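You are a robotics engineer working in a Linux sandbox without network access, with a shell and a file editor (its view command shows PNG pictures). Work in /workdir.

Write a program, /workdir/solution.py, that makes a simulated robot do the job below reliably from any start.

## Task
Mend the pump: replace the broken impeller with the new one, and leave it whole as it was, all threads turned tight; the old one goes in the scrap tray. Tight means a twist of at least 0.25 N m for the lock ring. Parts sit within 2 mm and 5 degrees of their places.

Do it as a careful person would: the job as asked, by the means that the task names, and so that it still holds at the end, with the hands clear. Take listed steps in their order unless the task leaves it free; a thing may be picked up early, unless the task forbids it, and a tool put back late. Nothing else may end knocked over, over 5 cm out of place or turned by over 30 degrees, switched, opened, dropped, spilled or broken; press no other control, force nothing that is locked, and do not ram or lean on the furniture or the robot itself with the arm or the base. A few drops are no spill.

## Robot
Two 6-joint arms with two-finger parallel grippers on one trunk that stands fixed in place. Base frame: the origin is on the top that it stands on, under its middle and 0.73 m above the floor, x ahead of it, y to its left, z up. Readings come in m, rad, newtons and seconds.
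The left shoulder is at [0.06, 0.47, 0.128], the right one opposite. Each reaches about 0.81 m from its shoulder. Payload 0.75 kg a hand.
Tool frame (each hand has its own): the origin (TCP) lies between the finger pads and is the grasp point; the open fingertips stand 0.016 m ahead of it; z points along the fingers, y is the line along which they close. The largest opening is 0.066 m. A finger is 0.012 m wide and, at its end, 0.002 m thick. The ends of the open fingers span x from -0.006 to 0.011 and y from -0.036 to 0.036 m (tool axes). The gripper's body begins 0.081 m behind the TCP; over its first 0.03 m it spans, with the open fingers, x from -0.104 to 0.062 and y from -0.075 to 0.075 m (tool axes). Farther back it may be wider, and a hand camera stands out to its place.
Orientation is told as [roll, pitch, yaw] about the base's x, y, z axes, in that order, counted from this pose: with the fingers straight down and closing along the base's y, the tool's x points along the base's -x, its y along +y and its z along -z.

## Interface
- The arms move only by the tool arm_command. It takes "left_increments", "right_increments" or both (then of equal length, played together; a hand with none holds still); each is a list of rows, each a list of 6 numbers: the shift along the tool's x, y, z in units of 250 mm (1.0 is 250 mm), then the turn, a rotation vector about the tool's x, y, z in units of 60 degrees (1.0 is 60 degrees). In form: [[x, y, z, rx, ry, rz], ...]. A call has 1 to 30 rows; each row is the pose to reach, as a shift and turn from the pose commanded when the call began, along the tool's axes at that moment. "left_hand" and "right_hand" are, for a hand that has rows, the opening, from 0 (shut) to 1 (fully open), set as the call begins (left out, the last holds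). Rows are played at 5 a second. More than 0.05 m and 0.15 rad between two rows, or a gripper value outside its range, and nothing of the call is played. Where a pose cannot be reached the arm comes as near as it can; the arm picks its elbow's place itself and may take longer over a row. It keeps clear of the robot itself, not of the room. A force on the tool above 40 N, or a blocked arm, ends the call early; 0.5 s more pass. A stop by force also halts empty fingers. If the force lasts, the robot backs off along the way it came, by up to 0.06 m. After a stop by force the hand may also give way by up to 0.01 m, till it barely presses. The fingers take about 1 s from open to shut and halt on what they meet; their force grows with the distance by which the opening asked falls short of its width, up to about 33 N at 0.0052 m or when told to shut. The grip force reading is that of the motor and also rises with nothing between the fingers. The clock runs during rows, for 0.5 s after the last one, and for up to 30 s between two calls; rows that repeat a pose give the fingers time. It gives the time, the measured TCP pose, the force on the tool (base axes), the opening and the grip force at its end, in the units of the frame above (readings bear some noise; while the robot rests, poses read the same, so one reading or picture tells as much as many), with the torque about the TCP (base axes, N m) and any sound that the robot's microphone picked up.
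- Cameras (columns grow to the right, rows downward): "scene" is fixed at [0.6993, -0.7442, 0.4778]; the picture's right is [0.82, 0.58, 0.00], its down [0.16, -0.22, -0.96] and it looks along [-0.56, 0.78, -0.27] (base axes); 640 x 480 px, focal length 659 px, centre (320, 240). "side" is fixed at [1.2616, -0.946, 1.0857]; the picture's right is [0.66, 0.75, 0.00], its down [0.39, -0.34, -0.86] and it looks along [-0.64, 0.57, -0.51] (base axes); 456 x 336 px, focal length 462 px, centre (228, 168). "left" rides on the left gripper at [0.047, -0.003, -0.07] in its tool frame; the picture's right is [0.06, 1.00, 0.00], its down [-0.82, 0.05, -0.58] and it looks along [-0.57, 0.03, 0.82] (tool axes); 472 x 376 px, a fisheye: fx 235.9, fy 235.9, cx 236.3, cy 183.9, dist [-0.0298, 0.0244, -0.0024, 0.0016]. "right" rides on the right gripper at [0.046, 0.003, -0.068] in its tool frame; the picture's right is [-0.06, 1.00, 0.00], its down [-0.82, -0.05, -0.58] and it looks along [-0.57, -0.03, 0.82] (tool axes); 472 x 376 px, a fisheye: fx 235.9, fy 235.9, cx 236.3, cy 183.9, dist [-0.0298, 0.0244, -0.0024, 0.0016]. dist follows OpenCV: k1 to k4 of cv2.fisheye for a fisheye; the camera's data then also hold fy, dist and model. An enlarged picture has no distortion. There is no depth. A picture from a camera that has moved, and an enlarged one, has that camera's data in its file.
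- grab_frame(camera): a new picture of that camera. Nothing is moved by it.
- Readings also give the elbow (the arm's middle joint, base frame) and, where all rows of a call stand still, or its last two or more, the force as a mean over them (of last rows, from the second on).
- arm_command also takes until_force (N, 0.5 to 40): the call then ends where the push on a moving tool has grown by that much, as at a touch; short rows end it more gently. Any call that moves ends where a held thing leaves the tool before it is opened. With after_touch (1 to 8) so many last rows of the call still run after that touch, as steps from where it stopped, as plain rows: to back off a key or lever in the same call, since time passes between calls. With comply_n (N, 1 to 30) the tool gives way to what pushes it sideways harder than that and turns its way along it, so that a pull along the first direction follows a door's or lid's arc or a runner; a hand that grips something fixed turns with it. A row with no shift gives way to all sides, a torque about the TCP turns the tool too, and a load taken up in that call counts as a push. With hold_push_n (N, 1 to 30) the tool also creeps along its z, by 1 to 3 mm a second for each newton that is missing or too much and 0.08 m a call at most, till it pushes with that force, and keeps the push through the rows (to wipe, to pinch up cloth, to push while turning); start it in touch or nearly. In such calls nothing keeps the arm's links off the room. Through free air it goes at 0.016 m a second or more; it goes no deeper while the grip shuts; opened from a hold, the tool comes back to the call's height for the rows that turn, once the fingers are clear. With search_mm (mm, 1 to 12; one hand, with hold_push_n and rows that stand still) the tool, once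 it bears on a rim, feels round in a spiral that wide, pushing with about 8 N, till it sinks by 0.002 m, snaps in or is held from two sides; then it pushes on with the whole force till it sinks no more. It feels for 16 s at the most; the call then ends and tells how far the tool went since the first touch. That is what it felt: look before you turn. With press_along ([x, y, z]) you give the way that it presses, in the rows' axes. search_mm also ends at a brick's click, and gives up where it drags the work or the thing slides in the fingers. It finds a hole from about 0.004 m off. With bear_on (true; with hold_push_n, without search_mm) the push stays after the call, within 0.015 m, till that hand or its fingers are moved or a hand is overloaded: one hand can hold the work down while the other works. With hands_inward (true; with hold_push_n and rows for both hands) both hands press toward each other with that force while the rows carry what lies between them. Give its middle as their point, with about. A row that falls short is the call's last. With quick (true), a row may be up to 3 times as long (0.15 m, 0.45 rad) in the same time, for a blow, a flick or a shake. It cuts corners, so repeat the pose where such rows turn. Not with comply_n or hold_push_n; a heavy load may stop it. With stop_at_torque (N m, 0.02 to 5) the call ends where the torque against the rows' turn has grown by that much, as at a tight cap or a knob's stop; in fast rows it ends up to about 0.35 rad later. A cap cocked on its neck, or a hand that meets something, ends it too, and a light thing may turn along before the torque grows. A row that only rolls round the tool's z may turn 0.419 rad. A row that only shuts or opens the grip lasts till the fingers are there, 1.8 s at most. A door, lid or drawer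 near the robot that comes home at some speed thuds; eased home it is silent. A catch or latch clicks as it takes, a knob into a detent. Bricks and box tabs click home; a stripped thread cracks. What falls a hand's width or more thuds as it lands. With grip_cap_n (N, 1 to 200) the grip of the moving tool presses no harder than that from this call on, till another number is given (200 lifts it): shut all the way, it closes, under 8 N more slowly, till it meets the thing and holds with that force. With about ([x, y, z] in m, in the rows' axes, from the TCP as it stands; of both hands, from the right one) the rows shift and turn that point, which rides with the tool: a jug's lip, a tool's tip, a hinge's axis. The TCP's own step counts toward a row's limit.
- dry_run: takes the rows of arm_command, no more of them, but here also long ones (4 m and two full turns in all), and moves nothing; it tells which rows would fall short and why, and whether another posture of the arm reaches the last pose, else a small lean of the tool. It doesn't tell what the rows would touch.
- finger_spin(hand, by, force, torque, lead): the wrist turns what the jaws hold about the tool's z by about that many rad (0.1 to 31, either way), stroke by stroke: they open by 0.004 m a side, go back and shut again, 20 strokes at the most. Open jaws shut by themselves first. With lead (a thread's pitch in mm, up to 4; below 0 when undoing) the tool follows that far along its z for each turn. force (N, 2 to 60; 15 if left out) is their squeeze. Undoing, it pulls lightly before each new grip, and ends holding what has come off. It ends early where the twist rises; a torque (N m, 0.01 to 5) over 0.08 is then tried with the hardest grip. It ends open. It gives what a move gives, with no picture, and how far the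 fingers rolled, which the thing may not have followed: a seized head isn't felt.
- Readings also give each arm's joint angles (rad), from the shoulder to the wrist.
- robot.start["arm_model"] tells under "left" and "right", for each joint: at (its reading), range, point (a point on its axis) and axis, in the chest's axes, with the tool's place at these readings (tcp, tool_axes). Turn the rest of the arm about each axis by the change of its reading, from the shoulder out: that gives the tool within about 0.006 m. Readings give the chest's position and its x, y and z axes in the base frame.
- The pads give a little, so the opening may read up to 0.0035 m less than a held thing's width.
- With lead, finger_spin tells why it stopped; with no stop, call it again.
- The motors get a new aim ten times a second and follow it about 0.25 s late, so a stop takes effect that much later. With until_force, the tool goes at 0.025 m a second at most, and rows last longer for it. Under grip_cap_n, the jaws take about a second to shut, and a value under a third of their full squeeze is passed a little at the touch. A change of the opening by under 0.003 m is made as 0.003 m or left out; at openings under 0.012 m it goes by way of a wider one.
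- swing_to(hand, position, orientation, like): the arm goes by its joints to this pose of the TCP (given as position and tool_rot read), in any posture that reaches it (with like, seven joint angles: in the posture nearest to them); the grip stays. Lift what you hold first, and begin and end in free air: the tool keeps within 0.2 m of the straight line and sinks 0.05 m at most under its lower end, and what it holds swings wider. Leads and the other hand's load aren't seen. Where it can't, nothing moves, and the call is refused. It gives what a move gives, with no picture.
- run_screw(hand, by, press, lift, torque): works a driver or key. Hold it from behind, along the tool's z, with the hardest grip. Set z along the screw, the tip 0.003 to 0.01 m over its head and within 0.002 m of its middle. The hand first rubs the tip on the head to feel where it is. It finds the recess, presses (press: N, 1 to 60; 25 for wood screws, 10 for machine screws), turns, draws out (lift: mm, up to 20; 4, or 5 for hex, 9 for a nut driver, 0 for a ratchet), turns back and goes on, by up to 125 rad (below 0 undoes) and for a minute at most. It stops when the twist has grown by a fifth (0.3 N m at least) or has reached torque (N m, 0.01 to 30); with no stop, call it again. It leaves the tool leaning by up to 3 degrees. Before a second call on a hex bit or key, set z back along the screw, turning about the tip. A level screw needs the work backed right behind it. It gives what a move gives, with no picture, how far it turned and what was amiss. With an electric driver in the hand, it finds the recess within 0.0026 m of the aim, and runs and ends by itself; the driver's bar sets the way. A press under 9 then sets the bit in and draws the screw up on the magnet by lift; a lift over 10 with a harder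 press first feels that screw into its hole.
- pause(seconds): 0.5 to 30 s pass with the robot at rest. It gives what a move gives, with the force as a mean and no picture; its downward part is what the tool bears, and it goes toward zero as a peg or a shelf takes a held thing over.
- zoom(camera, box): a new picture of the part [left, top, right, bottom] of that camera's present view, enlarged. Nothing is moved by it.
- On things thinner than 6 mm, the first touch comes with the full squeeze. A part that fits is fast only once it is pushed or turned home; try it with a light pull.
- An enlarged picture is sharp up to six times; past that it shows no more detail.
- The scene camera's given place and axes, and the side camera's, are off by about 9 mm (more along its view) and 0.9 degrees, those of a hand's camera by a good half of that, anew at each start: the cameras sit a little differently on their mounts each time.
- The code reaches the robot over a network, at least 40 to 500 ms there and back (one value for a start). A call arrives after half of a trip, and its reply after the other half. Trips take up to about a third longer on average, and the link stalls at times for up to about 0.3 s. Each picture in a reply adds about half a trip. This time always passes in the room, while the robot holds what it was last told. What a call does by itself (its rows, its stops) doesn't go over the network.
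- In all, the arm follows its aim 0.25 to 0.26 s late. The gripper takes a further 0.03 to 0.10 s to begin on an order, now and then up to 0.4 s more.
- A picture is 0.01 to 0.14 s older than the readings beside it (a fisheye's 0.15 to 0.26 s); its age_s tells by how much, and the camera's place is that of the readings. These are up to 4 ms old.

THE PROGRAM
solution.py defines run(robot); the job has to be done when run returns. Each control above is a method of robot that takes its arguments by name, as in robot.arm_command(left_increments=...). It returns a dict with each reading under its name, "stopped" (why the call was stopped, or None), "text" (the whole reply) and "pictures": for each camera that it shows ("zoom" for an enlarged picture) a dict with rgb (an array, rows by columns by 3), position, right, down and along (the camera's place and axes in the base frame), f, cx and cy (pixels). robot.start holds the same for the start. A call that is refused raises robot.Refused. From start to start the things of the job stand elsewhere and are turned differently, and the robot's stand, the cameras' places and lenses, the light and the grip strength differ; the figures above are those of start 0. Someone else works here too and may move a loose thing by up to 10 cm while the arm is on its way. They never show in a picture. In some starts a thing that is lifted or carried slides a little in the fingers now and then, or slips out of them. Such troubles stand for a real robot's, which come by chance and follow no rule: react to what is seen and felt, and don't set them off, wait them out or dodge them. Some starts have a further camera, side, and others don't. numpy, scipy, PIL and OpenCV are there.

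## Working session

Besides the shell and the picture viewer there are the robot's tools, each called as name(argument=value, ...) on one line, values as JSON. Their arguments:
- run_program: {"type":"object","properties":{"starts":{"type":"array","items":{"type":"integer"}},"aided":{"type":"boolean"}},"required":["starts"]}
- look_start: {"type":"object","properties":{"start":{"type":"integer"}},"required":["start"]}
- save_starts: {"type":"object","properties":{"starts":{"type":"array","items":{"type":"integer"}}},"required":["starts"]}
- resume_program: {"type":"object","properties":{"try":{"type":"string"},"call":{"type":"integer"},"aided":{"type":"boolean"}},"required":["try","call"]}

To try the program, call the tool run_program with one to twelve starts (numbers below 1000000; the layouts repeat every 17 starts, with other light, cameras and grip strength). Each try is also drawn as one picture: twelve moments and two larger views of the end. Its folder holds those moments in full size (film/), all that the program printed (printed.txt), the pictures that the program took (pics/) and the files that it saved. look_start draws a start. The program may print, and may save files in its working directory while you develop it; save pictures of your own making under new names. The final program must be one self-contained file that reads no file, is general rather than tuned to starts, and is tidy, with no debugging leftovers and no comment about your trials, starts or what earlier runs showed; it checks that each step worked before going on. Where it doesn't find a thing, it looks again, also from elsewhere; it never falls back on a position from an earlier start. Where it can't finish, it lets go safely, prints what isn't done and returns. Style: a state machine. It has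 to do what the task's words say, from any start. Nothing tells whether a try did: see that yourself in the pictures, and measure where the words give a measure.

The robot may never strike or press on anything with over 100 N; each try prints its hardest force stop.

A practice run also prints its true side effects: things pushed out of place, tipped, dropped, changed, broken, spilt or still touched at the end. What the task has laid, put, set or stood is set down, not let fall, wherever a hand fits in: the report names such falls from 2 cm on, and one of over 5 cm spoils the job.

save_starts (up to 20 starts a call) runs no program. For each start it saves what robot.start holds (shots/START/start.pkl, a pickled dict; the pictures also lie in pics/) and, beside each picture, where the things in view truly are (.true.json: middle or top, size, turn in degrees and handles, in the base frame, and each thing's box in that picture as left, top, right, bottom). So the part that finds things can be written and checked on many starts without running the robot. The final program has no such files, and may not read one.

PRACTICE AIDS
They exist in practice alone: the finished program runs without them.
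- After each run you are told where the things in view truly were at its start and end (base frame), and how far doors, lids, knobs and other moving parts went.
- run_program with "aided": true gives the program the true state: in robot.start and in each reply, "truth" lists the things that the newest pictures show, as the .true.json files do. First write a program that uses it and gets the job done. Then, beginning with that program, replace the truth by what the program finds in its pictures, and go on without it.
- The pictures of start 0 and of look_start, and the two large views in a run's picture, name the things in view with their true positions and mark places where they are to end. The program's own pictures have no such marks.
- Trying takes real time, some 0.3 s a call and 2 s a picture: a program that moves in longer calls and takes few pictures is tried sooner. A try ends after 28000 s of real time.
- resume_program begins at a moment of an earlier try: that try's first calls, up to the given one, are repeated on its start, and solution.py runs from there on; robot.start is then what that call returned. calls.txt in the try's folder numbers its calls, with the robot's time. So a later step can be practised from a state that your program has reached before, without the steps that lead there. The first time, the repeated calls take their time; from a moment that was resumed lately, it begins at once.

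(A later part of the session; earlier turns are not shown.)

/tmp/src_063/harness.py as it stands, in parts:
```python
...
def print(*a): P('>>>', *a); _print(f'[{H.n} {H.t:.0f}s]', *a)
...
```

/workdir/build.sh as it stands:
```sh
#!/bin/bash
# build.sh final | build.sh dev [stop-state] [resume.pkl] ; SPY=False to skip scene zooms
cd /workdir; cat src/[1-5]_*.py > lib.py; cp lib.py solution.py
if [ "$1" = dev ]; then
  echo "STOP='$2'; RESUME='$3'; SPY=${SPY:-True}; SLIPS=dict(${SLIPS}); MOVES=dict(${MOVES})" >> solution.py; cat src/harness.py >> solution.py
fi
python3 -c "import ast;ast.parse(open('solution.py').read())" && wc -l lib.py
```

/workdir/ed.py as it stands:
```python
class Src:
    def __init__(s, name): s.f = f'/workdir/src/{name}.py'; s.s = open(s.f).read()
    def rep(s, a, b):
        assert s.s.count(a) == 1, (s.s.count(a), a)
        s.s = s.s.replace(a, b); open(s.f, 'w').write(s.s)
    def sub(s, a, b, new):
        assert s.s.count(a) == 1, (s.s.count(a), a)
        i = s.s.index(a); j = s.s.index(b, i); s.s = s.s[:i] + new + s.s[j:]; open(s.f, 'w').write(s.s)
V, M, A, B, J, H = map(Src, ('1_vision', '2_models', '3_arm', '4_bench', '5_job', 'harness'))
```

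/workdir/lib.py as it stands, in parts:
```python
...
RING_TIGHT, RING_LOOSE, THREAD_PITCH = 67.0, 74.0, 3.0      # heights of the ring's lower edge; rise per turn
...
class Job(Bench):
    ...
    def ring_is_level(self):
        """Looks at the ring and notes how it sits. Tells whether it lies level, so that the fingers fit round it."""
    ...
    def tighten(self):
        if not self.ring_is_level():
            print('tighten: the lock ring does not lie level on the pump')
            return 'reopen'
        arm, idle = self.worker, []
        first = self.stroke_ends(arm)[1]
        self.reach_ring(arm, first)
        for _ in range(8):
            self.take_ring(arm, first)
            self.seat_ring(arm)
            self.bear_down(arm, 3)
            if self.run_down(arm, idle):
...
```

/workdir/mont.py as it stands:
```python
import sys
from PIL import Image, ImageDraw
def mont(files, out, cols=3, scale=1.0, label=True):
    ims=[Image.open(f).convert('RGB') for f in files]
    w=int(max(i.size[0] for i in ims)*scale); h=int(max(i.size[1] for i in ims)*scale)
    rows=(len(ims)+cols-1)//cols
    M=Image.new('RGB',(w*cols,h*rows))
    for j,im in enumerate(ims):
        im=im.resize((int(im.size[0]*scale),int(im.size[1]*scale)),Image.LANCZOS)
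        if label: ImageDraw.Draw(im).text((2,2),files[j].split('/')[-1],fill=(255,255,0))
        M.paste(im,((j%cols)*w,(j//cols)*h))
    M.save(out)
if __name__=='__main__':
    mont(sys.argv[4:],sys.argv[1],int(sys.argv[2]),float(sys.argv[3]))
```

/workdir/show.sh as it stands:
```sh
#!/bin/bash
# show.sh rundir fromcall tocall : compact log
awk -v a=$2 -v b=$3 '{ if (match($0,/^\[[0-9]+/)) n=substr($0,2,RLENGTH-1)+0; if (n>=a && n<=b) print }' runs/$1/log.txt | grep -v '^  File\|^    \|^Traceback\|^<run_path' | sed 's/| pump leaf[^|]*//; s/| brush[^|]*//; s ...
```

```bash
cd /workdir && ./show.sh 070_start425 398 760 250 | grep -v "see_pump\|settled\|colour\|see_inside\|see_load\|ring_comes_off\|patches" | sed 's/| new impel.*| pump cove/| cover/; s/| broken.*//; s/TRUTH stroke body/T/' | cut -c1-170 | head -120
```

```text
[399 0s] ===== tighten cpu 1
[401 744s] inspected lock ring (array([-0. , -0.3, 0.2]), (0.9))
[411 765s] closed lock ring w 58.6 hold [-3.2 0. -1.1]
[415 782s] stroke end tq 0.11 [176.8 49.3 92.2] t179.6 y-123
[416 782s] T [185. 50.] 90.0 | wear plat [ 1 0 80] t0 | sealing r [ 0 0 81] t0 | pump cove [ 1 1 105] t0 | slip ring [ 0 0 90] t0 | lock ring [ 1 0 82] t0 | inlet str [ 1
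[427 800s] closed lock ring w 58.0 hold [-2.4 0. -0. ]
[431 822s] stroke end tq 0.10 [176.3 49.9 93.1] t178.8 y-122
[432 822s] T [185. 50.] 90.0 | wear plat [ 1 0 80] t0 | sealing r [ 1 0 81] t0 | pump cove [ 0 1 105] t1 | slip ring [ 0 0 91] t1 | lock ring [ 0 1 82] t1 | inlet str [ 1
[443 839s] closed lock ring w 58.0 hold [-2.9 0. -0.9]
[447 857s] stroke end tq 0.14 [176.7 49.2 92.2] t179.2 y-122
[448 857s] T [185. 50.] 90.0 | wear plat [ 0 0 80] t0 | sealing r [ 1 0 81] t0 | pump cove [ 0 1 105] t0 | slip ring [ 1 1 90] t0 | lock ring [ 0 1 82] t0 | inlet str [ 0
[459 875s] closed lock ring w 58.4 hold [-2.8 -0. -0.1]
[463 893s] stroke end tq 0.13 [176.5 49.6 93.1] t178.9 y-122
[464 893s] T [185. 50.] 90.0 | wear plat [ 1 0 80] t0 | sealing r [ 1 0 81] t0 | pump cove [ 0 0 105] t0 | slip ring [ 0 0 90] t0 | lock ring [ 0 0 82] t0 | inlet str [ 0
[475 911s] closed lock ring w 58.8 hold [-3. 0. 0.1]
[479 928s] stroke end tq 0.13 [177. 49.1 93.6] t178.8 y-123
[480 928s] T [185. 50.] 90.0 | wear plat [ 1 0 80] t0 | sealing r [ 1 0 81] t0 | pump cove [ 0 0 105] t0 | slip ring [ 1 0 90] t0 | lock ring [ 1 0 82] t0 | inlet str [ 0
[491 946s] closed lock ring w 58.8 hold [-3. -0. -0.7]
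[495 964s] stroke end tq 0.19 [177.1 49.4 92.4] t179.3 y-122
[496 964s] T [185. 50.] 90.0 | wear plat [ 1 0 80] t0 | sealing r [ 1 0 81] t0 | pump cove [ 1 0 105] t0 | slip ring [ 1 0 90] t0 | lock ring [ 1 0 82] t0 | inlet str [ 1
[507 982s] closed lock ring w 58.8 hold [-3.5 -0. -0.2]
[511 1000s] stroke end tq 0.15 [177.4 49.8 93. ] t179.1 y-123
[512 1000s] T [185. 50.] 90.0 | wear plat [ 1 0 80] t0 | sealing r [ 0 0 81] t0 | pump cove [ 0 0 105] t0 | slip ring [ 0 0 91] t0 | lock ring [ 1 0 82] t0 | inlet str [ 
[523 1019s] closed lock ring w 58.6 hold [-3.2 0. -0.2]
[527 1037s] stroke end tq 0.18 [175.9 48.5 93.5] t179.4 y-123
[528 1037s] T [185. 50.] 90.0 | wear plat [ 0 0 80] t0 | sealing r [ 0 -1 81] t0 | pump cove [ 0 -1 105] t0 | slip ring [ 0 0 91] t1 | lock ring [ 0 -1 82] t1 | inlet str
[533 1046s] >>> tighten: the lock ring does not grow tight
[533 1046s] ===== reopen cpu 9
[537 1056s] inspected lock ring (array([-0.3, -0.1, 0.1]), (1.0))
[545 1074s] closed lock ring w 58.2 hold [-2.9 -0. -0.5]
[550 1086s] stroke end tq -0.13 [177.7 49.3 92.6] t179.7 y82
[551 1086s] T [185. 50.] 90.0 | wear plat [ 0 -1 80] t0 | sealing r [ 0 -1 81] t0 | pump cove [ 0 -1 105] t1 | slip ring [ 1 -1 91] t1 | lock ring [ 1 0 82] t1 | inlet st
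[562 1106s] closed lock ring w 58.4 hold [-2.8 0. 0.4]
[564 1110s] stroke end tq -0.06 [176. 48.8 95.2] t179.6 y82
[565 1110s] T [185. 50.] 90.0 | wear plat [ 0 0 80] t0 | sealing r [ 0 0 81] t0 | pump cove [ 0 0 105] t0 | slip ring [ 0 0 91] t0 | lock ring [-1 0 82] t0 | inlet str [ 
[576 1130s] closed lock ring w 58.8 hold [-3.6 -0. -2.1]
[578 1135s] stroke end tq -0.07 [176.6 49.8 95.2] t179.4 y82
[579 1135s] T [185. 50.] 90.0 | wear plat [ 0 0 80] t0 | sealing r [ 0 0 81] t0 | pump cove [ 0 0 105] t0 | slip ring [ 0 0 91] t0 | lock ring [ 0 1 82] t1 | inlet str [ 
[591 1155s] closed lock ring w 58.8 hold [-1.8 0. -0.4]
[593 1160s] stroke end tq -0.07 [177.5 50.4 98.3] t179.8 y82
[594 1160s] T [185. 50.] 90.0 | wear plat [ 0 0 80] t0 | sealing r [ 0 0 81] t0 | pump cove [ 0 0 105] t0 | slip ring [ 0 0 91] t0 | lock ring [ 1 0 82] t0 | inlet str [ 
[605 1179s] closed lock ring w 58.0 hold [-3.3 0. -1.3]
[609 1186s] comes off True
[610 1186s] TRUTH off body [185. 50.] 90.0 | wear plat [ 0 0 80] t0 | sealing r [ 0 0 81] t0 | pump cove [ 0 0 105] t0 | slip ring [ 0 0 91] t0 | lock ring [ 0 0 98] t0 |
[613 1194s] leg [174.6 49.9 155.7] t179.5 y-51 -> [ -5. 172.2 123. ] t178.9 y-51
[614 1200s] leg [ -5.9 170.7 125. ] t179.2 y-51 -> [ -5. 172.2 63. ] t178.9 y-51
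[623 1219s] lowered lock ring rest 0.6 xy [-1.8 -1. ] f [1.7, 1.9, 15.0]
[627 1226s] TRUTH released body [185. 50.] 90.0 | wear plat [ 0 0 80] t0 | sealing r [ 0 0 81] t0 | pump cove [-184 119 21] t0 | slip ring [-184 118 7] t0 | lock ring [-1
[628 1226s] see cover 0.61 d [-1.1 1.9 -0.7 0. 0.1 0. ] [ -4.7 171.9 -0.7] t0.1 y72
[628 1226s] ===== fit_plate cpu 27
[630 1230s] inspected wear plate (array([-0.1, 0. , 0.1]), (0.2))
[630 1230s] ===== fit_top cpu 28
[630 1230s] plan cover ('left', (56.1), '[ -3.9 169. 62.3] t179.9 y-78', '[176.3 46.8 147.6] t179.7 y-78')
[632 1235s] see cover 0.75 d [-0.7 0.2 -0. 0.1 0.2 0. ] [ -5.4 172.2 -0.7] t0.3 y72
[634 1238s] see cover 0.76 d [ 0.3 0.1 0. -0. 0.2 0. ] [ -5.1 172.2 -0.7] t0.5 y73
[637 1243s] see cover 0.73 d [-0.1 -0.4 0.1 -0.1 -0.1 0. ] [ -5.3 171.8 -0.6] t0.4 y73
[641 1249s] closed cover w 42.2 hold [-1. 0. 0.9]
[644 1253s] TRUTH picked body [185. 50.] 90.0 | wear plat [ 0 0 80] t0 | sealing r [ 0 0 81] t0 | pump cove [-185 118 62] t0 | slip ring [-185 117 48] t0 | lock ring [-18
[644 1253s] leg [ -5.8 169.3 104. ] t179.3 y-78 -> [ -5.8 169.3 188. ] t179.3 y-78
[645 1257s] leg [ -6.4 168.6 188.7] t179.1 y-78 -> [175.7 48.3 188. ] t179.2 y-77
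[646 1262s] leg [175.5 50. 189.4] t178.7 y-78 -> [175.7 48.3 184.3] t179.2 y-77
[656 1280s] lowered cover rest 0.0 xy [-0.2 -0.7] f [0.3, -0.6, 7.4]
[660 1285s] TRUTH released body [185. 50.] 90.0 | wear plat [ 0 -1 80] t0 | sealing r [ 0 -1 81] t0 | pump cove [ 0 -1 105] t0 | slip ring [ 0 -1 91] t0 | lock ring [ 0 0
[662 1288s] inspected cover (array([ 0.2, -0.6, -0.4]), (0.2))
[662 1288s] ===== tighten cpu 36
[664 1292s] inspected lock ring (array([ 0.1, 0.1, -0.1]), (1.4))
[673 1314s] closed lock ring w 58.2 hold [-3.2 -0. 0.3]
[677 1327s] stroke end tq 0.06 [176.7 49.7 98.4] t179.2 y-123
[678 1327s] T [185. 50.] 90.0 | wear plat [ 0 -1 80] t0 | sealing r [ 0 -1 81] t0 | pump cove [ 0 -1 105] t0 | slip ring [ 0 -1 91] t0 | lock ring [ 0 0 88] t0 | inlet st
[689 1345s] closed lock ring w 58.0 hold [-3.8 0. -0.4]
[693 1358s] stroke end tq 0.05 [176.9 49.5 96.2] t179.1 y-123
[694 1358s] T [185. 50.] 90.0 | wear plat [ 0 -1 80] t0 | sealing r [ 0 -1 81] t0 | pump cove [ 0 -1 105] t0 | slip ring [ 0 -1 91] t0 | lock ring [ 0 0 86] t0 | inlet st
[705 1376s] closed lock ring w 58.0 hold [-3.7 -0. -0.7]
[709 1389s] stroke end tq 0.09 [177.3 49.4 93.9] t179.2 y-123
[710 1389s] T [185. 50.] 90.0 | wear plat [ 0 -1 80] t0 | sealing r [ 0 -1 81] t0 | pump cove [ 0 -1 105] t0 | slip ring [ 0 -1 91] t0 | lock ring [ 0 0 84] t0 | inlet st
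[721 1408s] closed lock ring w 58.4 hold [-3.1 0. -0.5]
[725 1424s] stroke end tq 0.08 [177. 49.3 92.4] t179.5 y-123
[726 1424s] T [185. 50.] 90.0 | wear plat [ 0 -1 80] t0 | sealing r [ 0 -1 81] t0 | pump cove [ 0 -1 105] t0 | slip ring [ 0 -1 91] t0 | lock ring [ 0 0 83] t0 | inlet st
[737 1441s] closed lock ring w 58.8 hold [-2.9 -0. -0.5]
[740 1449s] STOP stopped in row 24 (left hand): the torque grew by the amount asked; the commanded pose is now the measured one
[740 1449s] snug tq -0.34 idle 0.08 [177.5 49.3 92.5] t179.2 y-2
[745 1456s] tight 0.56 [177.7 49.3 92.1] t179.7 y-7
[745 1456s] stroke end tq 0.63 [177.7 49.3 92.1] t179.7 y-7
[746 1456s] T [185. 50.] 90.0 | wear plat [ 0 0 80] t0 | sealing r [ 0 -1 81] t0 | pump cove [ 0 -1 105] t0 | slip ring [ 0 -1 90] t0 | lock ring [ 0 0 82] t0 | inlet str
[749 1462s] ===== check cpu 42
[751 1466s] inspected lock ring (array([ 0.2, 0.2, -0.4]), (1.2))
[753 1470s] inspected cover (array([-0. , -0.3, -0.2]), (0.5))
[754 1477s] >>> The pump is mended.
[754 1477s] >>> end cpu 47
```

```bash
cd /workdir && python3 - <<'E'
from ed import *
J.rep('''        if not self.ring_is_level():
            print('tighten: the lock ring does not lie level on the pump')
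''','''        if not self.ring_is_level() or self.ring.seat < RING_TIGHT + 2 and not self.strokes:
            print('tighten: the lock ring lies cocked, or has dropped past its thread')
''')
E
ls runs/061_start428/*.pkl; ./build.sh dev '' /workdir/runs/061_start428/state_remove_plate_177.pkl
```

```text
runs/061_start428/state_open_top_124.pkl
runs/061_start428/state_open_top_34.pkl
runs/061_start428/state_prepare_0.pkl
runs/061_start428/state_remove_plate_157.pkl
runs/061_start428/state_remove_plate_177.pkl
runs/061_start428/state_remove_plate_232.pkl
runs/061_start428/state_remove_plate_287.pkl
runs/061_start428/state_remove_plate_342.pkl
runs/061_start428/state_remove_plate_397.pkl
runs/061_start428/state_remove_plate_452.pkl
runs/061_start428/state_survey_4.pkl
1724 lib.py
```

resume_program(try="061_start428", call=177, aided=true)

```text
start 428: the program ran to its end; ended at 894 s after 298 calls; force stops 0; side effects: none; picture: runs/071_start428/film.png
truly, at the start (base frame, m): new impeller middle [0.111, -0.175, 0.041], turned -3.0 degrees; pump cover middle [0.135, 0.0, 0.105], turned 90.0 degrees; slip ring middle [0.135, 0.0, 0.09], turned 90.0 degrees; lock ring middle [0.135, 0.0, 0.082], turned 90.0 degrees; inlet strainer middle [0.135, 0.0, 0.133], turned 90.0 degrees; scrap tray top [0.032, 0.176, 0.004], turned 86.0 degrees; pump body middle [0.135, 0.0, 0.038], turned 90.0 degrees; pump parts board middle [0.083, -0.232, 0.019], turned 92.0 degrees; scrap tray middle [0.032, 0.176, 0.018], turned 86.0 degrees
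truly, at the end (base frame, m): new impeller middle [0.136, 0.0, 0.056], turned -8.0 degrees; wear plate middle [0.135, 0.0, 0.08], turned 83.0 degrees; sealing ring middle [0.135, 0.001, 0.081], turned 84.0 degrees; pump cover middle [0.135, 0.0, 0.105], turned 82.0 degrees; slip ring middle [0.136, 0.0, 0.09], turned 80.0 degrees; lock ring middle [0.135, 0.0, 0.082], turned 148.0 degrees; inlet strainer middle [0.135, 0.0, 0.133], turned 82.0 degrees; broken impeller middle [0.033, 0.181, 0.036], turned 93.0 degrees; scrap tray top [0.032, 0.176, 0.004], turned 86.0 degrees; pump parts board middle [0.083, -0.232, 0.019], turned 92.0 degrees; scrap tray middle [0.032, 0.176, 0.018], turned 86.0 degrees
[475 894s] The pump is mended.
[475 894s] end cpu 51
```

```bash
cd /workdir && ./build.sh final && awk 'length>120' solution.py | wc -l && grep -n "open(\|pickle\|truth\|glob\|imwrite\|\.save" solution.py; python3 -m pyflakes solution.py 2>&1 | head; cp -r src /tmp/src_072; cp solution.py /tmp/solution_072.py; sed -n 1,60p solution.py
```

```text
1724 lib.py
0
1674:    def reopen(self):
python3.13: No module named pyflakes
"""Replaces the impeller of a drain pump.

Things are found by colour in the hand cameras and then measured by fitting their outlines to the edges in
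enlarged pictures. A state machine (class Job) opens the pump, swaps the impeller and closes the pump again.
Lengths are in mm, angles in rad, and poses are 4 x 4 matrices.
"""
import copy
import re

import cv2
import numpy as np
from scipy.optimize import least_squares
from scipy.spatial import ConvexHull
from scipy.spatial.transform import Rotation


class Trouble(Exception):
    """A step did not come out as it should."""


# ---------------------------------------------------------------- geometry

def pose(turn=(0, 0, 0), place=(0, 0, 0)):
    """The pose with this rotation vector and this origin."""
    T = np.eye(4)
    T[:3, :3], T[:3, 3] = cv2.Rodrigues(np.array(turn, float))[0], place
    return T


def shift(x=0.0, y=0.0, z=0.0):
    return pose(place=(x, y, z))


def spin(angle):
    return pose((0, 0, angle))


def pitch(angle):
    return pose((0, angle, 0))


def inv(T):
    out = np.eye(4)
    out[:3, :3], out[:3, 3] = T[:3, :3].T, -T[:3, :3].T @ T[:3, 3]
    return out


def apply(T, points):
    return np.asarray(points, float) @ T[:3, :3].T + T[:3, 3]


def twist(T):
    """The origin and the rotation vector of a pose, as six numbers."""
    return np.r_[T[:3, 3], Rotation.from_matrix(T[:3, :3]).as_rotvec()]


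def unit(v):
    return v / np.maximum(np.linalg.norm(v, axis=-1, keepdims=True), 1e-12)
```

run_program(starts=[498,499,500,501,502,503,504,505,506,507,508,509])

```text
start 498: the program ran to its end; ended at 795 s after 396 calls; force stops 0; side effects: none; picture: runs/072_start498/film.png
truly, at the start (base frame, m): new impeller middle [0.288, -0.037, 0.018], turned -45.0 degrees; pump cover middle [0.185, 0.05, 0.105], turned 90.0 degrees; lock ring middle [0.185, 0.05, 0.082], turned 90.0 degrees; inlet strainer middle [0.185, 0.05, 0.133], turned 90.0 degrees; scrap tray top [0.131, 0.281, 0.004], turned 102.0 degrees; scrap tray middle [0.131, 0.281, 0.018], turned 102.0 degrees; pump parts board middle [0.123, -0.222, 0.019], turned 94.0 degrees
truly, at the end (base frame, m): new impeller middle [0.185, 0.05, 0.056], turned 167.0 degrees; pump cover middle [0.185, 0.049, 0.105], turned 88.0 degrees; slip ring middle [0.185, 0.049, 0.09], turned 88.0 degrees; lock ring middle [0.185, 0.05, 0.082], turned 77.0 degrees; inlet strainer middle [0.185, 0.049, 0.133], turned 88.0 degrees; broken impeller middle [0.126, 0.285, 0.036], turned 90.0 degrees; scrap tray top [0.131, 0.282, 0.004], turned 102.0 degrees; scrap tray middle [0.131, 0.282, 0.018], turned 102.0 degrees; pump parts board middle [0.123, -0.222, 0.019], turned 94.0 degrees; pump body middle [0.185, 0.05, 0.038], turned 90.0 degrees
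The pump is mended.

start 499: the program ran to its end; ended at 725 s after 387 calls; force stops 0; side effects: none; picture: runs/072_start499/film.png
truly, at the start (base frame, m): new impeller middle [0.087, -0.183, 0.041], turned -174.0 degrees; pump cover middle [0.185, 0.05, 0.105], turned 90.0 degrees; lock ring middle [0.185, 0.05, 0.082], turned 90.0 degrees; inlet strainer middle [0.185, 0.05, 0.133], turned 90.0 degrees; scrap tray top [0.074, 0.264, 0.004], turned 96.0 degrees; pump body middle [0.185, 0.05, 0.038], turned 90.0 degrees; scrap tray middle [0.074, 0.264, 0.018], turned 96.0 degrees
truly, at the end (base frame, m): new impeller middle [0.185, 0.049, 0.056], turned -176.0 degrees; wear plate middle [0.185, 0.05, 0.08], turned 92.0 degrees; sealing ring middle [0.184, 0.05, 0.081], turned 90.0 degrees; pump cover middle [0.185, 0.049, 0.105], turned 89.0 degrees; slip ring middle [0.185, 0.049, 0.09], turned 89.0 degrees; lock ring middle [0.185, 0.05, 0.082], turned 77.0 degrees; inlet strainer middle [0.185, 0.049, 0.133], turned 89.0 degrees; broken impeller middle [0.072, 0.269, 0.036], turned 91.0 degrees; scrap tray top [0.074, 0.264, 0.004], turned 96.0 degrees; scrap tray middle [0.074, 0.264, 0.018], turned 96.0 degrees; pump parts board middle [0.095, -0.218, 0.019], turned 93.0 degrees; pump body middle [0.185, 0.05, 0.038], turned 90.0 degrees
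The pump is mended.

start 500: the program ran to its end; ended at 816 s after 389 calls; force stops 0; side effects: none; picture: runs/072_start500/film.png
truly, at the start (base frame, m): new impeller middle [0.167, -0.229, 0.041], turned -178.0 degrees; pump cover middle [0.185, 0.05, 0.105], turned 90.0 degrees; slip ring middle [0.185, 0.05, 0.09], turned 90.0 degrees; lock ring middle [0.185, 0.05, 0.082], turned 90.0 degrees; inlet strainer middle [0.185, 0.05, 0.133], turned 90.0 degrees; scrap tray top [0.071, 0.242, 0.004], turned 76.0 degrees; pump body middle [0.185, 0.05, 0.038], turned 90.0 degrees; pump parts board middle [0.077, -0.223, 0.019], turned 95.0 degrees; scrap tray middle [0.071, 0.242, 0.018], turned 76.0 degrees
truly, at the end (base frame, m): new impeller middle [0.185, 0.05, 0.056], turned 179.0 degrees; wear plate middle [0.185, 0.05, 0.08], turned 89.0 degrees; sealing ring middle [0.185, 0.05, 0.081], turned 89.0 degrees; pump cover middle [0.185, 0.049, 0.105], turned 88.0 degrees; slip ring middle [0.184, 0.05, 0.09], turned 86.0 degrees; lock ring middle [0.185, 0.05, 0.082], turned 76.0 degrees; inlet strainer middle [0.185, 0.049, 0.133], turned 88.0 degrees; broken impeller middle [0.07, 0.245, 0.036], turned 89.0 degrees; scrap tray top [0.071, 0.242, 0.004], turned 76.0 degrees; scrap tray middle [0.071, 0.242, 0.018], turned 76.0 degrees; pump parts board middle [0.077, -0.223, 0.019], turned 95.0 degrees; pump body middle [0.185, 0.05, 0.038], turned 90.0 degrees
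The pump is mended.

start 501: the program ran to its end; ended at 744 s after 387 calls; force stops 0; side effects: none; picture: runs/072_start501/film.png
truly, at the start (base frame, m): new impeller middle [0.274, -0.194, 0.018], turned 89.0 degrees; pump cover middle [0.185, 0.05, 0.105], turned 90.0 degrees; slip ring middle [0.185, 0.05, 0.09], turned 90.0 degrees; lock ring middle [0.185, 0.05, 0.082], turned 90.0 degrees; inlet strainer middle [0.185, 0.05, 0.133], turned 90.0 degrees; scrap tray top [0.158, 0.288, 0.004], turned 112.0 degrees; pump body middle [0.185, 0.05, 0.038], turned 90.0 degrees; scrap tray middle [0.158, 0.288, 0.018], turned 112.0 degrees; pump parts board middle [0.071, -0.214, 0.019], turned 84.0 degrees
truly, at the end (base frame, m): new impeller middle [0.185, 0.05, 0.056], turned -176.0 degrees; wear plate middle [0.185, 0.05, 0.08], turned 89.0 degrees; sealing ring middle [0.185, 0.051, 0.081], turned 90.0 degrees; pump cover middle [0.185, 0.049, 0.105], turned 88.0 degrees; slip ring middle [0.185, 0.05, 0.09], turned 88.0 degrees; lock ring middle [0.185, 0.05, 0.082], turned 76.0 degrees; inlet strainer middle [0.185, 0.049, 0.133], turned 88.0 degrees; broken impeller middle [0.153, 0.294, 0.036], turned 91.0 degrees; scrap tray top [0.158, 0.288, 0.004], turned 112.0 degrees; scrap tray middle [0.158, 0.288, 0.018], turned 112.0 degrees; pump parts board middle [0.071, -0.214, 0.019], turned 84.0 degrees; pump body middle [0.185, 0.05, 0.038], turned 90.0 degrees
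The pump is mended.

start 502: the program ran to its end; ended at 908 s after 450 calls; force stops 0; side effects: none; picture: runs/072_start502/film.png
truly, at the start (base frame, m): new impeller middle [0.21, -0.165, 0.041], turned -73.0 degrees; pump cover middle [0.185, 0.05, 0.105], turned 90.0 degrees; lock ring middle [0.185, 0.05, 0.082], turned 90.0 degrees; inlet strainer middle [0.185, 0.05, 0.133], turned 90.0 degrees; scrap tray top [0.089, 0.238, 0.004], turned 85.0 degrees; scrap tray middle [0.089, 0.238, 0.018], turned 85.0 degrees; pump body middle [0.185, 0.05, 0.038], turned 90.0 degrees
truly, at the end (base frame, m): new impeller middle [0.185, 0.05, 0.056], turned -74.0 degrees; wear plate middle [0.185, 0.05, 0.08], turned 13.0 degrees; sealing ring middle [0.185, 0.05, 0.081], turned -3.0 degrees; pump cover middle [0.185, 0.051, 0.105], turned 87.0 degrees; slip ring middle [0.185, 0.05, 0.09], turned 90.0 degrees; lock ring middle [0.185, 0.05, 0.082], turned 73.0 degrees; inlet strainer middle [0.185, 0.051, 0.133], turned 87.0 degrees; broken impeller middle [0.09, 0.243, 0.036], turned 90.0 degrees; scrap tray top [0.089, 0.238, 0.004], turned 85.0 degrees; scrap tray middle [0.089, 0.238, 0.018], turned 85.0 degrees; pump parts board middle [0.074, -0.201, 0.019], turned 91.0 degrees; pump body middle [0.185, 0.05, 0.038], turned 90.0 degrees
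fit_new: the new impeller does not go down to its place
letting go: the right arm finds no free way
fit_plate: the wear plate slipped out of the fingers
The pump is mended.

start 503: the program ran to its end; ended at 767 s after 408 calls; force stops 0; side effects: none; picture: runs/072_start503/film.png
truly, at the start (base frame, m): new impeller middle [0.162, -0.207, 0.041], turned 111.0 degrees; pump cover middle [0.185, 0.0, 0.105], turned 90.0 degrees; slip ring middle [0.185, 0.0, 0.09], turned 90.0 degrees; lock ring middle [0.185, 0.0, 0.082], turned 90.0 degrees; inlet strainer middle [0.185, 0.0, 0.133], turned 90.0 degrees; scrap tray top [0.148, 0.263, 0.004], turned 79.0 degrees; pump body middle [0.185, 0.0, 0.038], turned 90.0 degrees; scrap tray middle [0.148, 0.263, 0.018], turned 79.0 degrees; pump parts board middle [0.107, -0.233, 0.019], turned 91.0 degrees
truly, at the end (base frame, m): new impeller middle [0.185, 0.001, 0.056], turned 111.0 degrees; wear plate middle [0.185, 0.001, 0.08], turned 91.0 degrees; sealing ring middle [0.185, 0.001, 0.081], turned 90.0 degrees; pump cover middle [0.185, 0.0, 0.105], turned 90.0 degrees; slip ring middle [0.185, 0.0, 0.09], turned 85.0 degrees; lock ring middle [0.185, 0.001, 0.082], turned 93.0 degrees; inlet strainer middle [0.185, 0.0, 0.133], turned 90.0 degrees; broken impeller middle [0.147, 0.266, 0.036], turned 92.0 degrees; scrap tray top [0.148, 0.263, 0.004], turned 79.0 degrees; scrap tray middle [0.148, 0.263, 0.018], turned 79.0 degrees; pump parts board middle [0.107, -0.233, 0.019], turned 91.0 degrees
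The pump is mended.

start 504: the program ran to its end; ended at 836 s after 398 calls; force stops 0; side effects: none; picture: runs/072_start504/film.png
truly, at the start (base frame, m): new impeller middle [0.12, -0.201, 0.041], turned -89.0 degrees; pump cover middle [0.185, 0.05, 0.105], turned 90.0 degrees; lock ring middle [0.185, 0.05, 0.082], turned 90.0 degrees; inlet strainer middle [0.185, 0.05, 0.133], turned 90.0 degrees; scrap tray top [0.14, 0.237, 0.004], turned 79.0 degrees; scrap tray middle [0.14, 0.237, 0.018], turned 79.0 degrees; pump body middle [0.185, 0.05, 0.038], turned 90.0 degrees; pump parts board middle [0.112, -0.225, 0.019], turned 74.0 degrees
truly, at the end (base frame, m): new impeller middle [0.185, 0.05, 0.056], turned -153.0 degrees; pump cover middle [0.185, 0.049, 0.105], turned 89.0 degrees; slip ring middle [0.185, 0.049, 0.09], turned 93.0 degrees; lock ring middle [0.185, 0.05, 0.082], turned 74.0 degrees; inlet strainer middle [0.185, 0.049, 0.133], turned 89.0 degrees; broken impeller middle [0.139, 0.24, 0.036], turned 90.0 degrees; scrap tray top [0.14, 0.237, 0.004], turned 79.0 degrees; scrap tray middle [0.14, 0.237, 0.018], turned 79.0 degrees; pump parts board middle [0.112, -0.225, 0.019], turned 74.0 degrees; pump body middle [0.185, 0.05, 0.038], turned 90.0 degrees
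fit_new: the new impeller is not where it was
The pump is mended.

start 505: the program ran to its end; ended at 796 s after 409 calls; force stops 0; side effects: none; picture: runs/072_start505/film.png
truly, at the start (base frame, m): new impeller middle [0.106, -0.208, 0.041], turned -41.0 degrees; pump cover middle [0.135, 0.0, 0.105], turned 90.0 degrees; slip ring middle [0.135, 0.0, 0.09], turned 90.0 degrees; lock ring middle [0.135, 0.0, 0.082], turned 90.0 degrees; inlet strainer middle [0.135, 0.0, 0.133], turned 90.0 degrees; scrap tray top [0.09, 0.206, 0.004], turned 72.0 degrees; pump body middle [0.135, 0.0, 0.038], turned 90.0 degrees; scrap tray middle [0.09, 0.206, 0.018], turned 72.0 degrees; pump parts board middle [0.084, -0.224, 0.019], turned 91.0 degrees
truly, at the end (base frame, m): new impeller middle [0.135, -0.001, 0.056], turned -42.0 degrees; wear plate middle [0.135, 0.0, 0.08], turned 90.0 degrees; sealing ring middle [0.135, 0.001, 0.081], turned 87.0 degrees; pump cover middle [0.135, -0.001, 0.105], turned 91.0 degrees; slip ring middle [0.136, -0.001, 0.09], turned 94.0 degrees; lock ring middle [0.135, 0.0, 0.082], turned 67.0 degrees; inlet strainer middle [0.135, -0.001, 0.133], turned 91.0 degrees; broken impeller middle [0.09, 0.209, 0.036], turned 91.0 degrees; scrap tray top [0.09, 0.206, 0.004], turned 72.0 degrees; scrap tray middle [0.09, 0.206, 0.018], turned 72.0 degrees; pump parts board middle [0.084, -0.224, 0.019], turned 91.0 degrees
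The pump is mended.

start 506: the program ran to its end; ended at 808 s after 391 calls; force stops 0; side effects: none; picture: runs/072_start506/film.png
truly, at the start (base frame, m): new impeller middle [0.123, -0.18, 0.041], turned -160.0 degrees; pump cover middle [0.135, 0.05, 0.105], turned 90.0 degrees; lock ring middle [0.135, 0.05, 0.082], turned 90.0 degrees; inlet strainer middle [0.135, 0.05, 0.133], turned 90.0 degrees; scrap tray top [0.047, 0.278, 0.004], turned 89.0 degrees; scrap tray middle [0.047, 0.278, 0.018], turned 89.0 degrees; pump body middle [0.135, 0.05, 0.038], turned 90.0 degrees
truly, at the end (base frame, m): new impeller middle [0.135, 0.05, 0.056], turned -160.0 degrees; wear plate middle [0.135, 0.05, 0.08], turned 90.0 degrees; sealing ring middle [0.135, 0.049, 0.081], turned 94.0 degrees; pump cover middle [0.135, 0.049, 0.105], turned 86.0 degrees; slip ring middle [0.135, 0.05, 0.09], turned 82.0 degrees; lock ring middle [0.135, 0.05, 0.082], turned 81.0 degrees; inlet strainer middle [0.135, 0.049, 0.133], turned 86.0 degrees; broken impeller middle [0.048, 0.315, 0.036], turned 91.0 degrees; scrap tray top [0.047, 0.278, 0.004], turned 89.0 degrees; scrap tray middle [0.047, 0.278, 0.018], turned 89.0 degrees; pump parts board middle [0.043, -0.2, 0.019], turned 89.0 degrees
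The pump is mended.

start 507: the program ran to its end; ended at 815 s after 402 calls; force stops 0; side effects: none; picture: runs/072_start507/film.png
truly, at the start (base frame, m): new impeller middle [0.207, -0.135, 0.041], turned 95.0 degrees; pump cover middle [0.185, 0.05, 0.105], turned 90.0 degrees; slip ring middle [0.185, 0.05, 0.09], turned 90.0 degrees; lock ring middle [0.185, 0.05, 0.082], turned 90.0 degrees; inlet strainer middle [0.185, 0.05, 0.133], turned 90.0 degrees; scrap tray top [0.083, 0.256, 0.004], turned 59.0 degrees; scrap tray middle [0.083, 0.256, 0.018], turned 59.0 degrees; pump body middle [0.185, 0.05, 0.038], turned 90.0 degrees; pump parts board middle [0.115, -0.22, 0.019], turned 95.0 degrees
truly, at the end (base frame, m): new impeller middle [0.185, 0.051, 0.056], turned 95.0 degrees; sealing ring middle [0.185, 0.051, 0.081], turned 89.0 degrees; pump cover middle [0.184, 0.049, 0.105], turned 88.0 degrees; slip ring middle [0.185, 0.049, 0.09], turned 88.0 degrees; lock ring middle [0.185, 0.05, 0.082], turned 74.0 degrees; inlet strainer middle [0.184, 0.049, 0.133], turned 88.0 degrees; broken impeller middle [0.081, 0.258, 0.036], turned 91.0 degrees; scrap tray top [0.083, 0.256, 0.004], turned 59.0 degrees; scrap tray middle [0.083, 0.256, 0.018], turned 59.0 degrees; pump parts board middle [0.115, -0.22, 0.019], turned 95.0 degrees; pump body middle [0.185, 0.05, 0.038], turned 90.0 degrees
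The pump is mended.

start 508: the program ran to its end; ended at 913 s after 395 calls; force stops 0; side effects: none; picture: runs/072_start508/film.png
truly, at the start (base frame, m): new impeller middle [0.042, -0.093, 0.041], turned 92.0 degrees; pump cover middle [0.135, 0.05, 0.105], turned 90.0 degrees; slip ring middle [0.135, 0.05, 0.09], turned 90.0 degrees; lock ring middle [0.135, 0.05, 0.082], turned 90.0 degrees; inlet strainer middle [0.135, 0.05, 0.133], turned 90.0 degrees; scrap tray top [0.024, 0.259, 0.004], turned 105.0 degrees; scrap tray middle [0.024, 0.259, 0.018], turned 105.0 degrees
truly, at the end (base frame, m): new impeller middle [0.135, 0.051, 0.056], turned 88.0 degrees; pump cover middle [0.135, 0.049, 0.105], turned 88.0 degrees; slip ring middle [0.135, 0.049, 0.09], turned 87.0 degrees; lock ring middle [0.135, 0.05, 0.082], turned 78.0 degrees; inlet strainer middle [0.135, 0.049, 0.133], turned 88.0 degrees; broken impeller middle [0.023, 0.261, 0.036], turned 83.0 degrees; scrap tray top [0.024, 0.259, 0.004], turned 105.0 degrees; scrap tray middle [0.024, 0.259, 0.018], turned 105.0 degrees; pump parts board middle [0.014, -0.213, 0.019], turned 92.0 degrees
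The pump is mended.

start 509: the program ran to its end; ended at 770 s after 391 calls; force stops 0; side effects: none; picture: runs/072_start509/film.png
truly, at the start (base frame, m): new impeller middle [0.0, -0.201, 0.041], turned 146.0 degrees; pump cover middle [0.135, 0.05, 0.105], turned 90.0 degrees; slip ring middle [0.135, 0.05, 0.09], turned 90.0 degrees; lock ring middle [0.135, 0.05, 0.082], turned 90.0 degrees; inlet strainer middle [0.135, 0.05, 0.133], turned 90.0 degrees; scrap tray top [0.135, 0.265, 0.004], turned 108.0 degrees; pump body middle [0.135, 0.05, 0.038], turned 90.0 degrees; scrap tray middle [0.135, 0.265, 0.018], turned 108.0 degrees; pump parts board middle [0.012, -0.229, 0.019], turned 92.0 degrees
truly, at the end (base frame, m): new impeller middle [0.134, 0.05, 0.056], turned 146.0 degrees; wear plate middle [0.135, 0.05, 0.08], turned 89.0 degrees; sealing ring middle [0.135, 0.05, 0.081], turned 89.0 degrees; pump cover middle [0.136, 0.05, 0.105], turned 86.0 degrees; slip ring middle [0.136, 0.05, 0.09], turned 87.0 degrees; lock ring middle [0.135, 0.05, 0.082], turned 76.0 degrees; inlet strainer middle [0.136, 0.05, 0.133], turned 86.0 degrees; broken impeller middle [0.133, 0.273, 0.036], turned 91.0 degrees; scrap tray top [0.135, 0.265, 0.004], turned 108.0 degrees; scrap tray middle [0.135, 0.265, 0.018], turned 108.0 degrees; pump parts board middle [0.012, -0.229, 0.019], turned 92.0 degrees
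The pump is mended.
```

```bash
cd /workdir; cat runs/072_start502/printed.txt; ls runs/072_start502/pics | wc -l; ls runs/072_start502/pics/*.png | sed 's/.*\///' | tr '\n' ' '
```

```text
fit_new: the new impeller does not go down to its place
letting go: the right arm finds no free way
fit_plate: the wear plate slipped out of the fingers
The pump is mended.
196
000_left.png 000_right.png 000_scene.png 000_side.png 004_zoom.png 005_zoom.png 008_left.png 011_left.png 012_zoom.png 015_zoom.png 017_zoom.png 020_zoom.png 023_zoom.png 025_zoom.png 028_zoom.png 030_zoom.png 033_left.png 035_left.png 038_left.png 040_left.png 043_left.png 045_zoom.png 048_zoom.png 050_zoom.png 059_zoom.png 070_zoom.png 088_zoom.png 103_zoom.png 118_zoom.png 128_zoom.png 131_zoom.png 136_zoom.png 149_zoom.png 152_zoom.png 154_zoom.png 158_zoom.png 162_zoom.png 167_zoom.png 177_zoom.png 180_zoom.png 182_zoom.png 186_zoom.png 193_zoom.png 197_left.png 199_zoom.png 207_zoom.png 210_zoom.png 212_zoom.png 215_zoom.png 217_zoom.png 219_zoom.png 221_zoom.png 224_zoom.png 226_right.png 228_right.png 229_zoom.png 232_zoom.png 234_zoom.png 239_zoom.png 245_zoom.png 251_zoom.png 253_zoom.png 270_zoom.png 282_zoom.png 297_zoom.png 299_zoom.png 302_zoom.png 304_zoom.png 307_zoom.png 316_zoom.png 323_zoom.png 325_zoom.png 327_left.png 329_left.png 330_zoom.png 334_zoom.png 336_zoom.png 339_zoom.png 346_zoom.png 349_zoom.png 352_zoom.png 370_zoom.png 373_zoom.png 375_zoom.png 378_zoom.png 383_zoom.png 388_zoom.png 390_zoom.png 403_zoom.png 405_zoom.png 409_zoom.png 411_zoom.png 430_zoom.png 446_zoom.png 462_zoom.png 479_zoom.png 499_zoom.png 501_zoom.png 
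```

View /workdir/runs/072_start502/film.png

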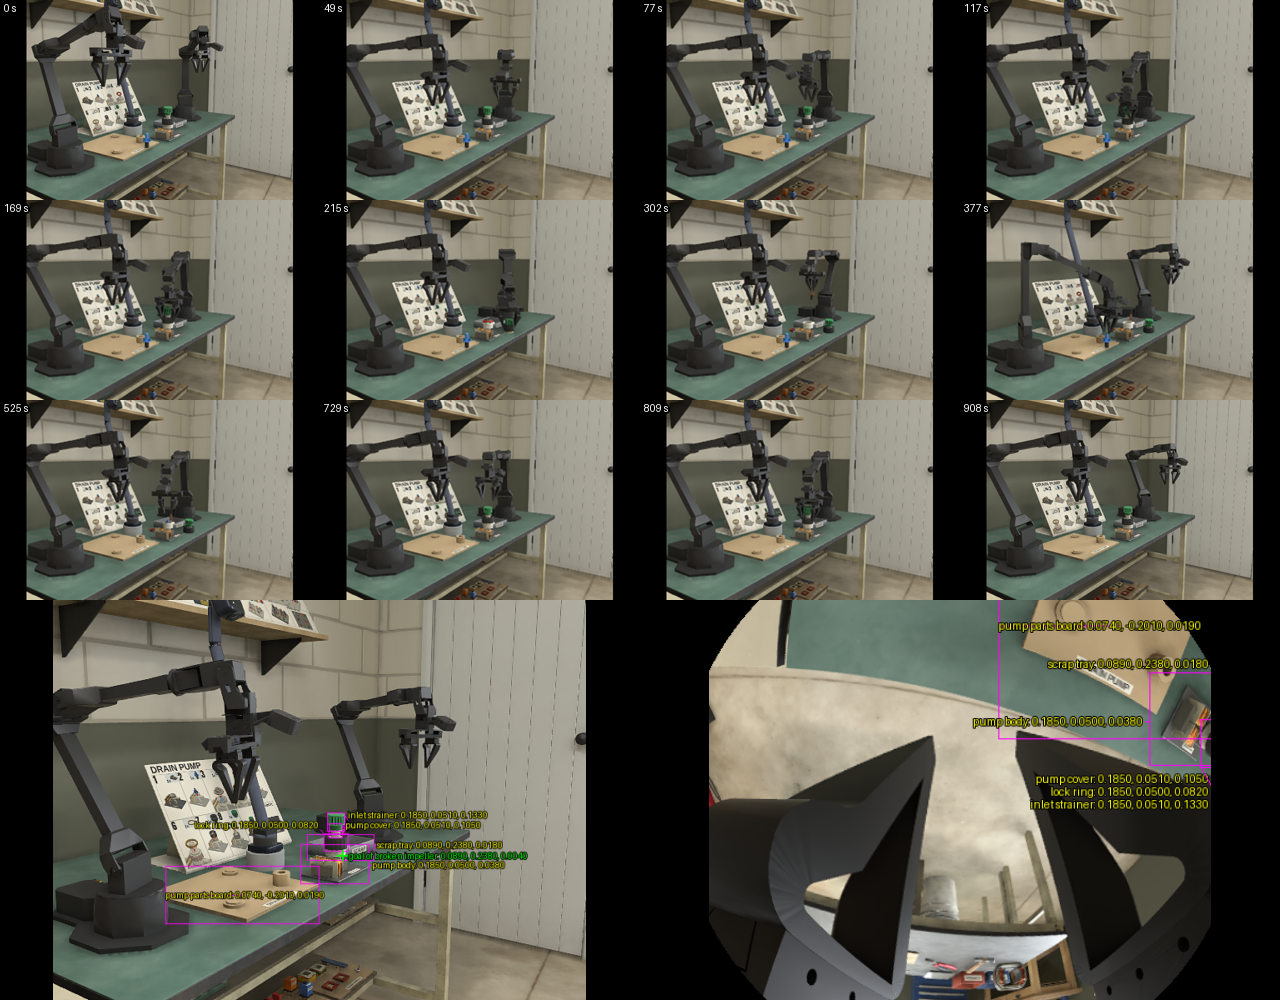

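```bash
cd /workdir/runs/072_start502/pics && python3 ../../../mont.py /tmp/m.png 4 0.9 239_zoom.png 245_zoom.png 251_zoom.png 253_zoom.png 270_zoom.png 282_zoom.png 297_zoom.png 299_zoom.png; awk '$1>=215 && $1<=275' ../calls.txt | tr '\n' ';'
```

```text
215 402.0 s arm_command;216 402.2 s zoom;217 404.1 s arm_command;218 405.5 s arm_command;219 407.8 s arm_command;220 410.0 s arm_command;221 412.3 s arm_command;222 414.3 s arm_command;223 416.3 s arm_command;224 418.6 s arm_command;225 421.0 s arm_command;226 423.5 s arm_command;227 430.1 s arm_command;228 436.8 s arm_command;229 443.5 s arm_command;230 445.5 s arm_command;231 445.7 s zoom;232 447.6 s arm_command;233 449.0 s arm_command;234 451.1 s arm_command;235 453.1 s arm_command;236 455.6 s arm_command;237 462.4 s arm_command;238 469.0 s arm_command;239 475.7 s arm_command;240 477.9 s arm_command;241 480.0 s arm_command;242 480.1 s zoom;243 481.8 s arm_command;244 484.1 s arm_command;245 486.1 s arm_command;246 488.4 s arm_command;247 495.0 s arm_command;248 501.7 s arm_command;249 508.3 s arm_command;250 511.8 s arm_command;251 513.0 s arm_command;252 515.5 s arm_command;253 520.8 s arm_command;254 525.3 s arm_command;255 525.4 s zoom;256 528.2 s arm_command;257 528.4 s zoom;258 530.5 s arm_command;259 533.2 s arm_command;260 533.3 s zoom;261 535.7 s arm_command;262 535.8 s zoom;263 537.4 s arm_command;264 539.5 s arm_command;265 539.6 s zoom;266 541.5 s arm_command;267 542.9 s arm_command;268 544.4 s arm_command;269 545.8 s arm_command;270 547.3 s arm_command;271 548.7 s arm_command;272 549.8 s arm_command;273 552.7 s arm_command;274 552.8 s zoom;275 555.8 s arm_command;
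```

View /tmp/m.png

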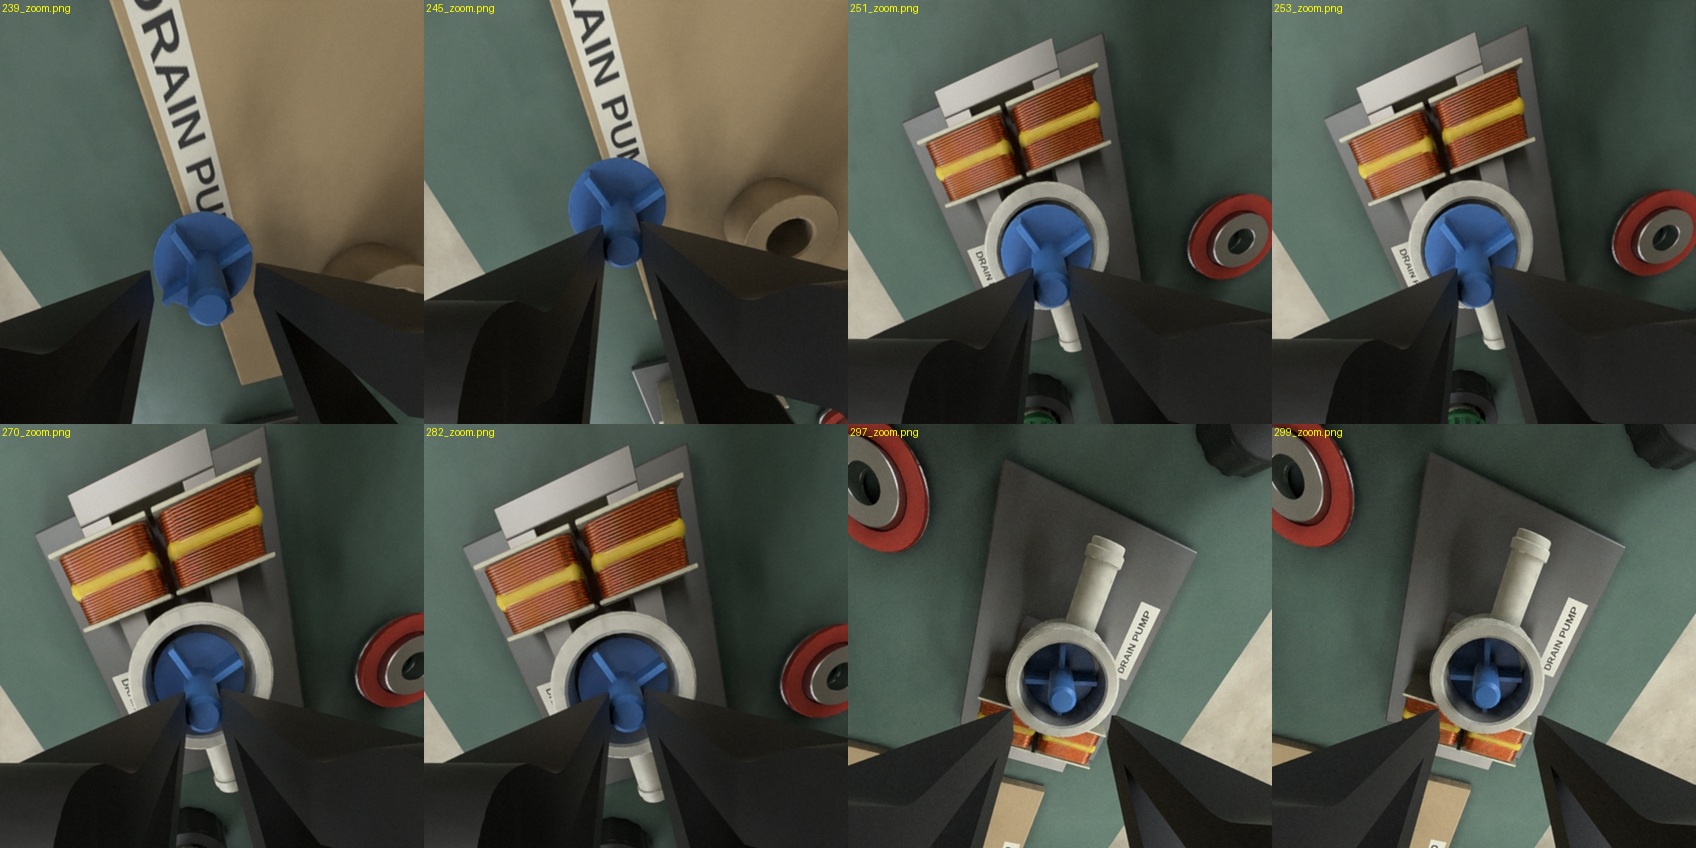

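```bash
cd /workdir && SPY=False ./build.sh dev fit_plate
```

```text
1724 lib.py
```

run_program(starts=[502], aided=true)

```text
start 502: the program ran to its end; ended at 469 s after 245 calls; force stops 0; side effects: none; picture: runs/073_start502/film.png
truly, at the start (base frame, m): new impeller middle [0.21, -0.165, 0.041], turned -73.0 degrees; pump cover middle [0.185, 0.05, 0.105], turned 90.0 degrees; lock ring middle [0.185, 0.05, 0.082], turned 90.0 degrees; inlet strainer middle [0.185, 0.05, 0.133], turned 90.0 degrees; scrap tray top [0.089, 0.238, 0.004], turned 85.0 degrees; scrap tray middle [0.089, 0.238, 0.018], turned 85.0 degrees; pump body middle [0.185, 0.05, 0.038], turned 90.0 degrees
truly, at the end (base frame, m): new impeller middle [0.185, 0.051, 0.056], turned -73.0 degrees; wear plate middle [0.073, 0.093, 0.01], turned 90.0 degrees; sealing ring middle [0.073, 0.093, 0.011], turned 90.0 degrees; pump cover middle [0.234, 0.189, 0.021], turned 91.0 degrees; lock ring middle [0.234, 0.189, 0.015], turned -89.0 degrees; inlet strainer middle [0.234, 0.189, 0.049], turned 91.0 degrees; broken impeller middle [0.09, 0.242, 0.036], turned 90.0 degrees; scrap tray top [0.089, 0.238, 0.004], turned 85.0 degrees; pump body middle [0.185, 0.05, 0.038], turned 90.0 degrees; scrap tray middle [0.089, 0.238, 0.018], turned 85.0 degrees; pump parts board middle [0.074, -0.201, 0.019], turned 91.0 degrees; pump leaflet middle [-0.205, 0.05, 0.133], turned 87.0 degrees
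[245 469s] end cpu 54
```

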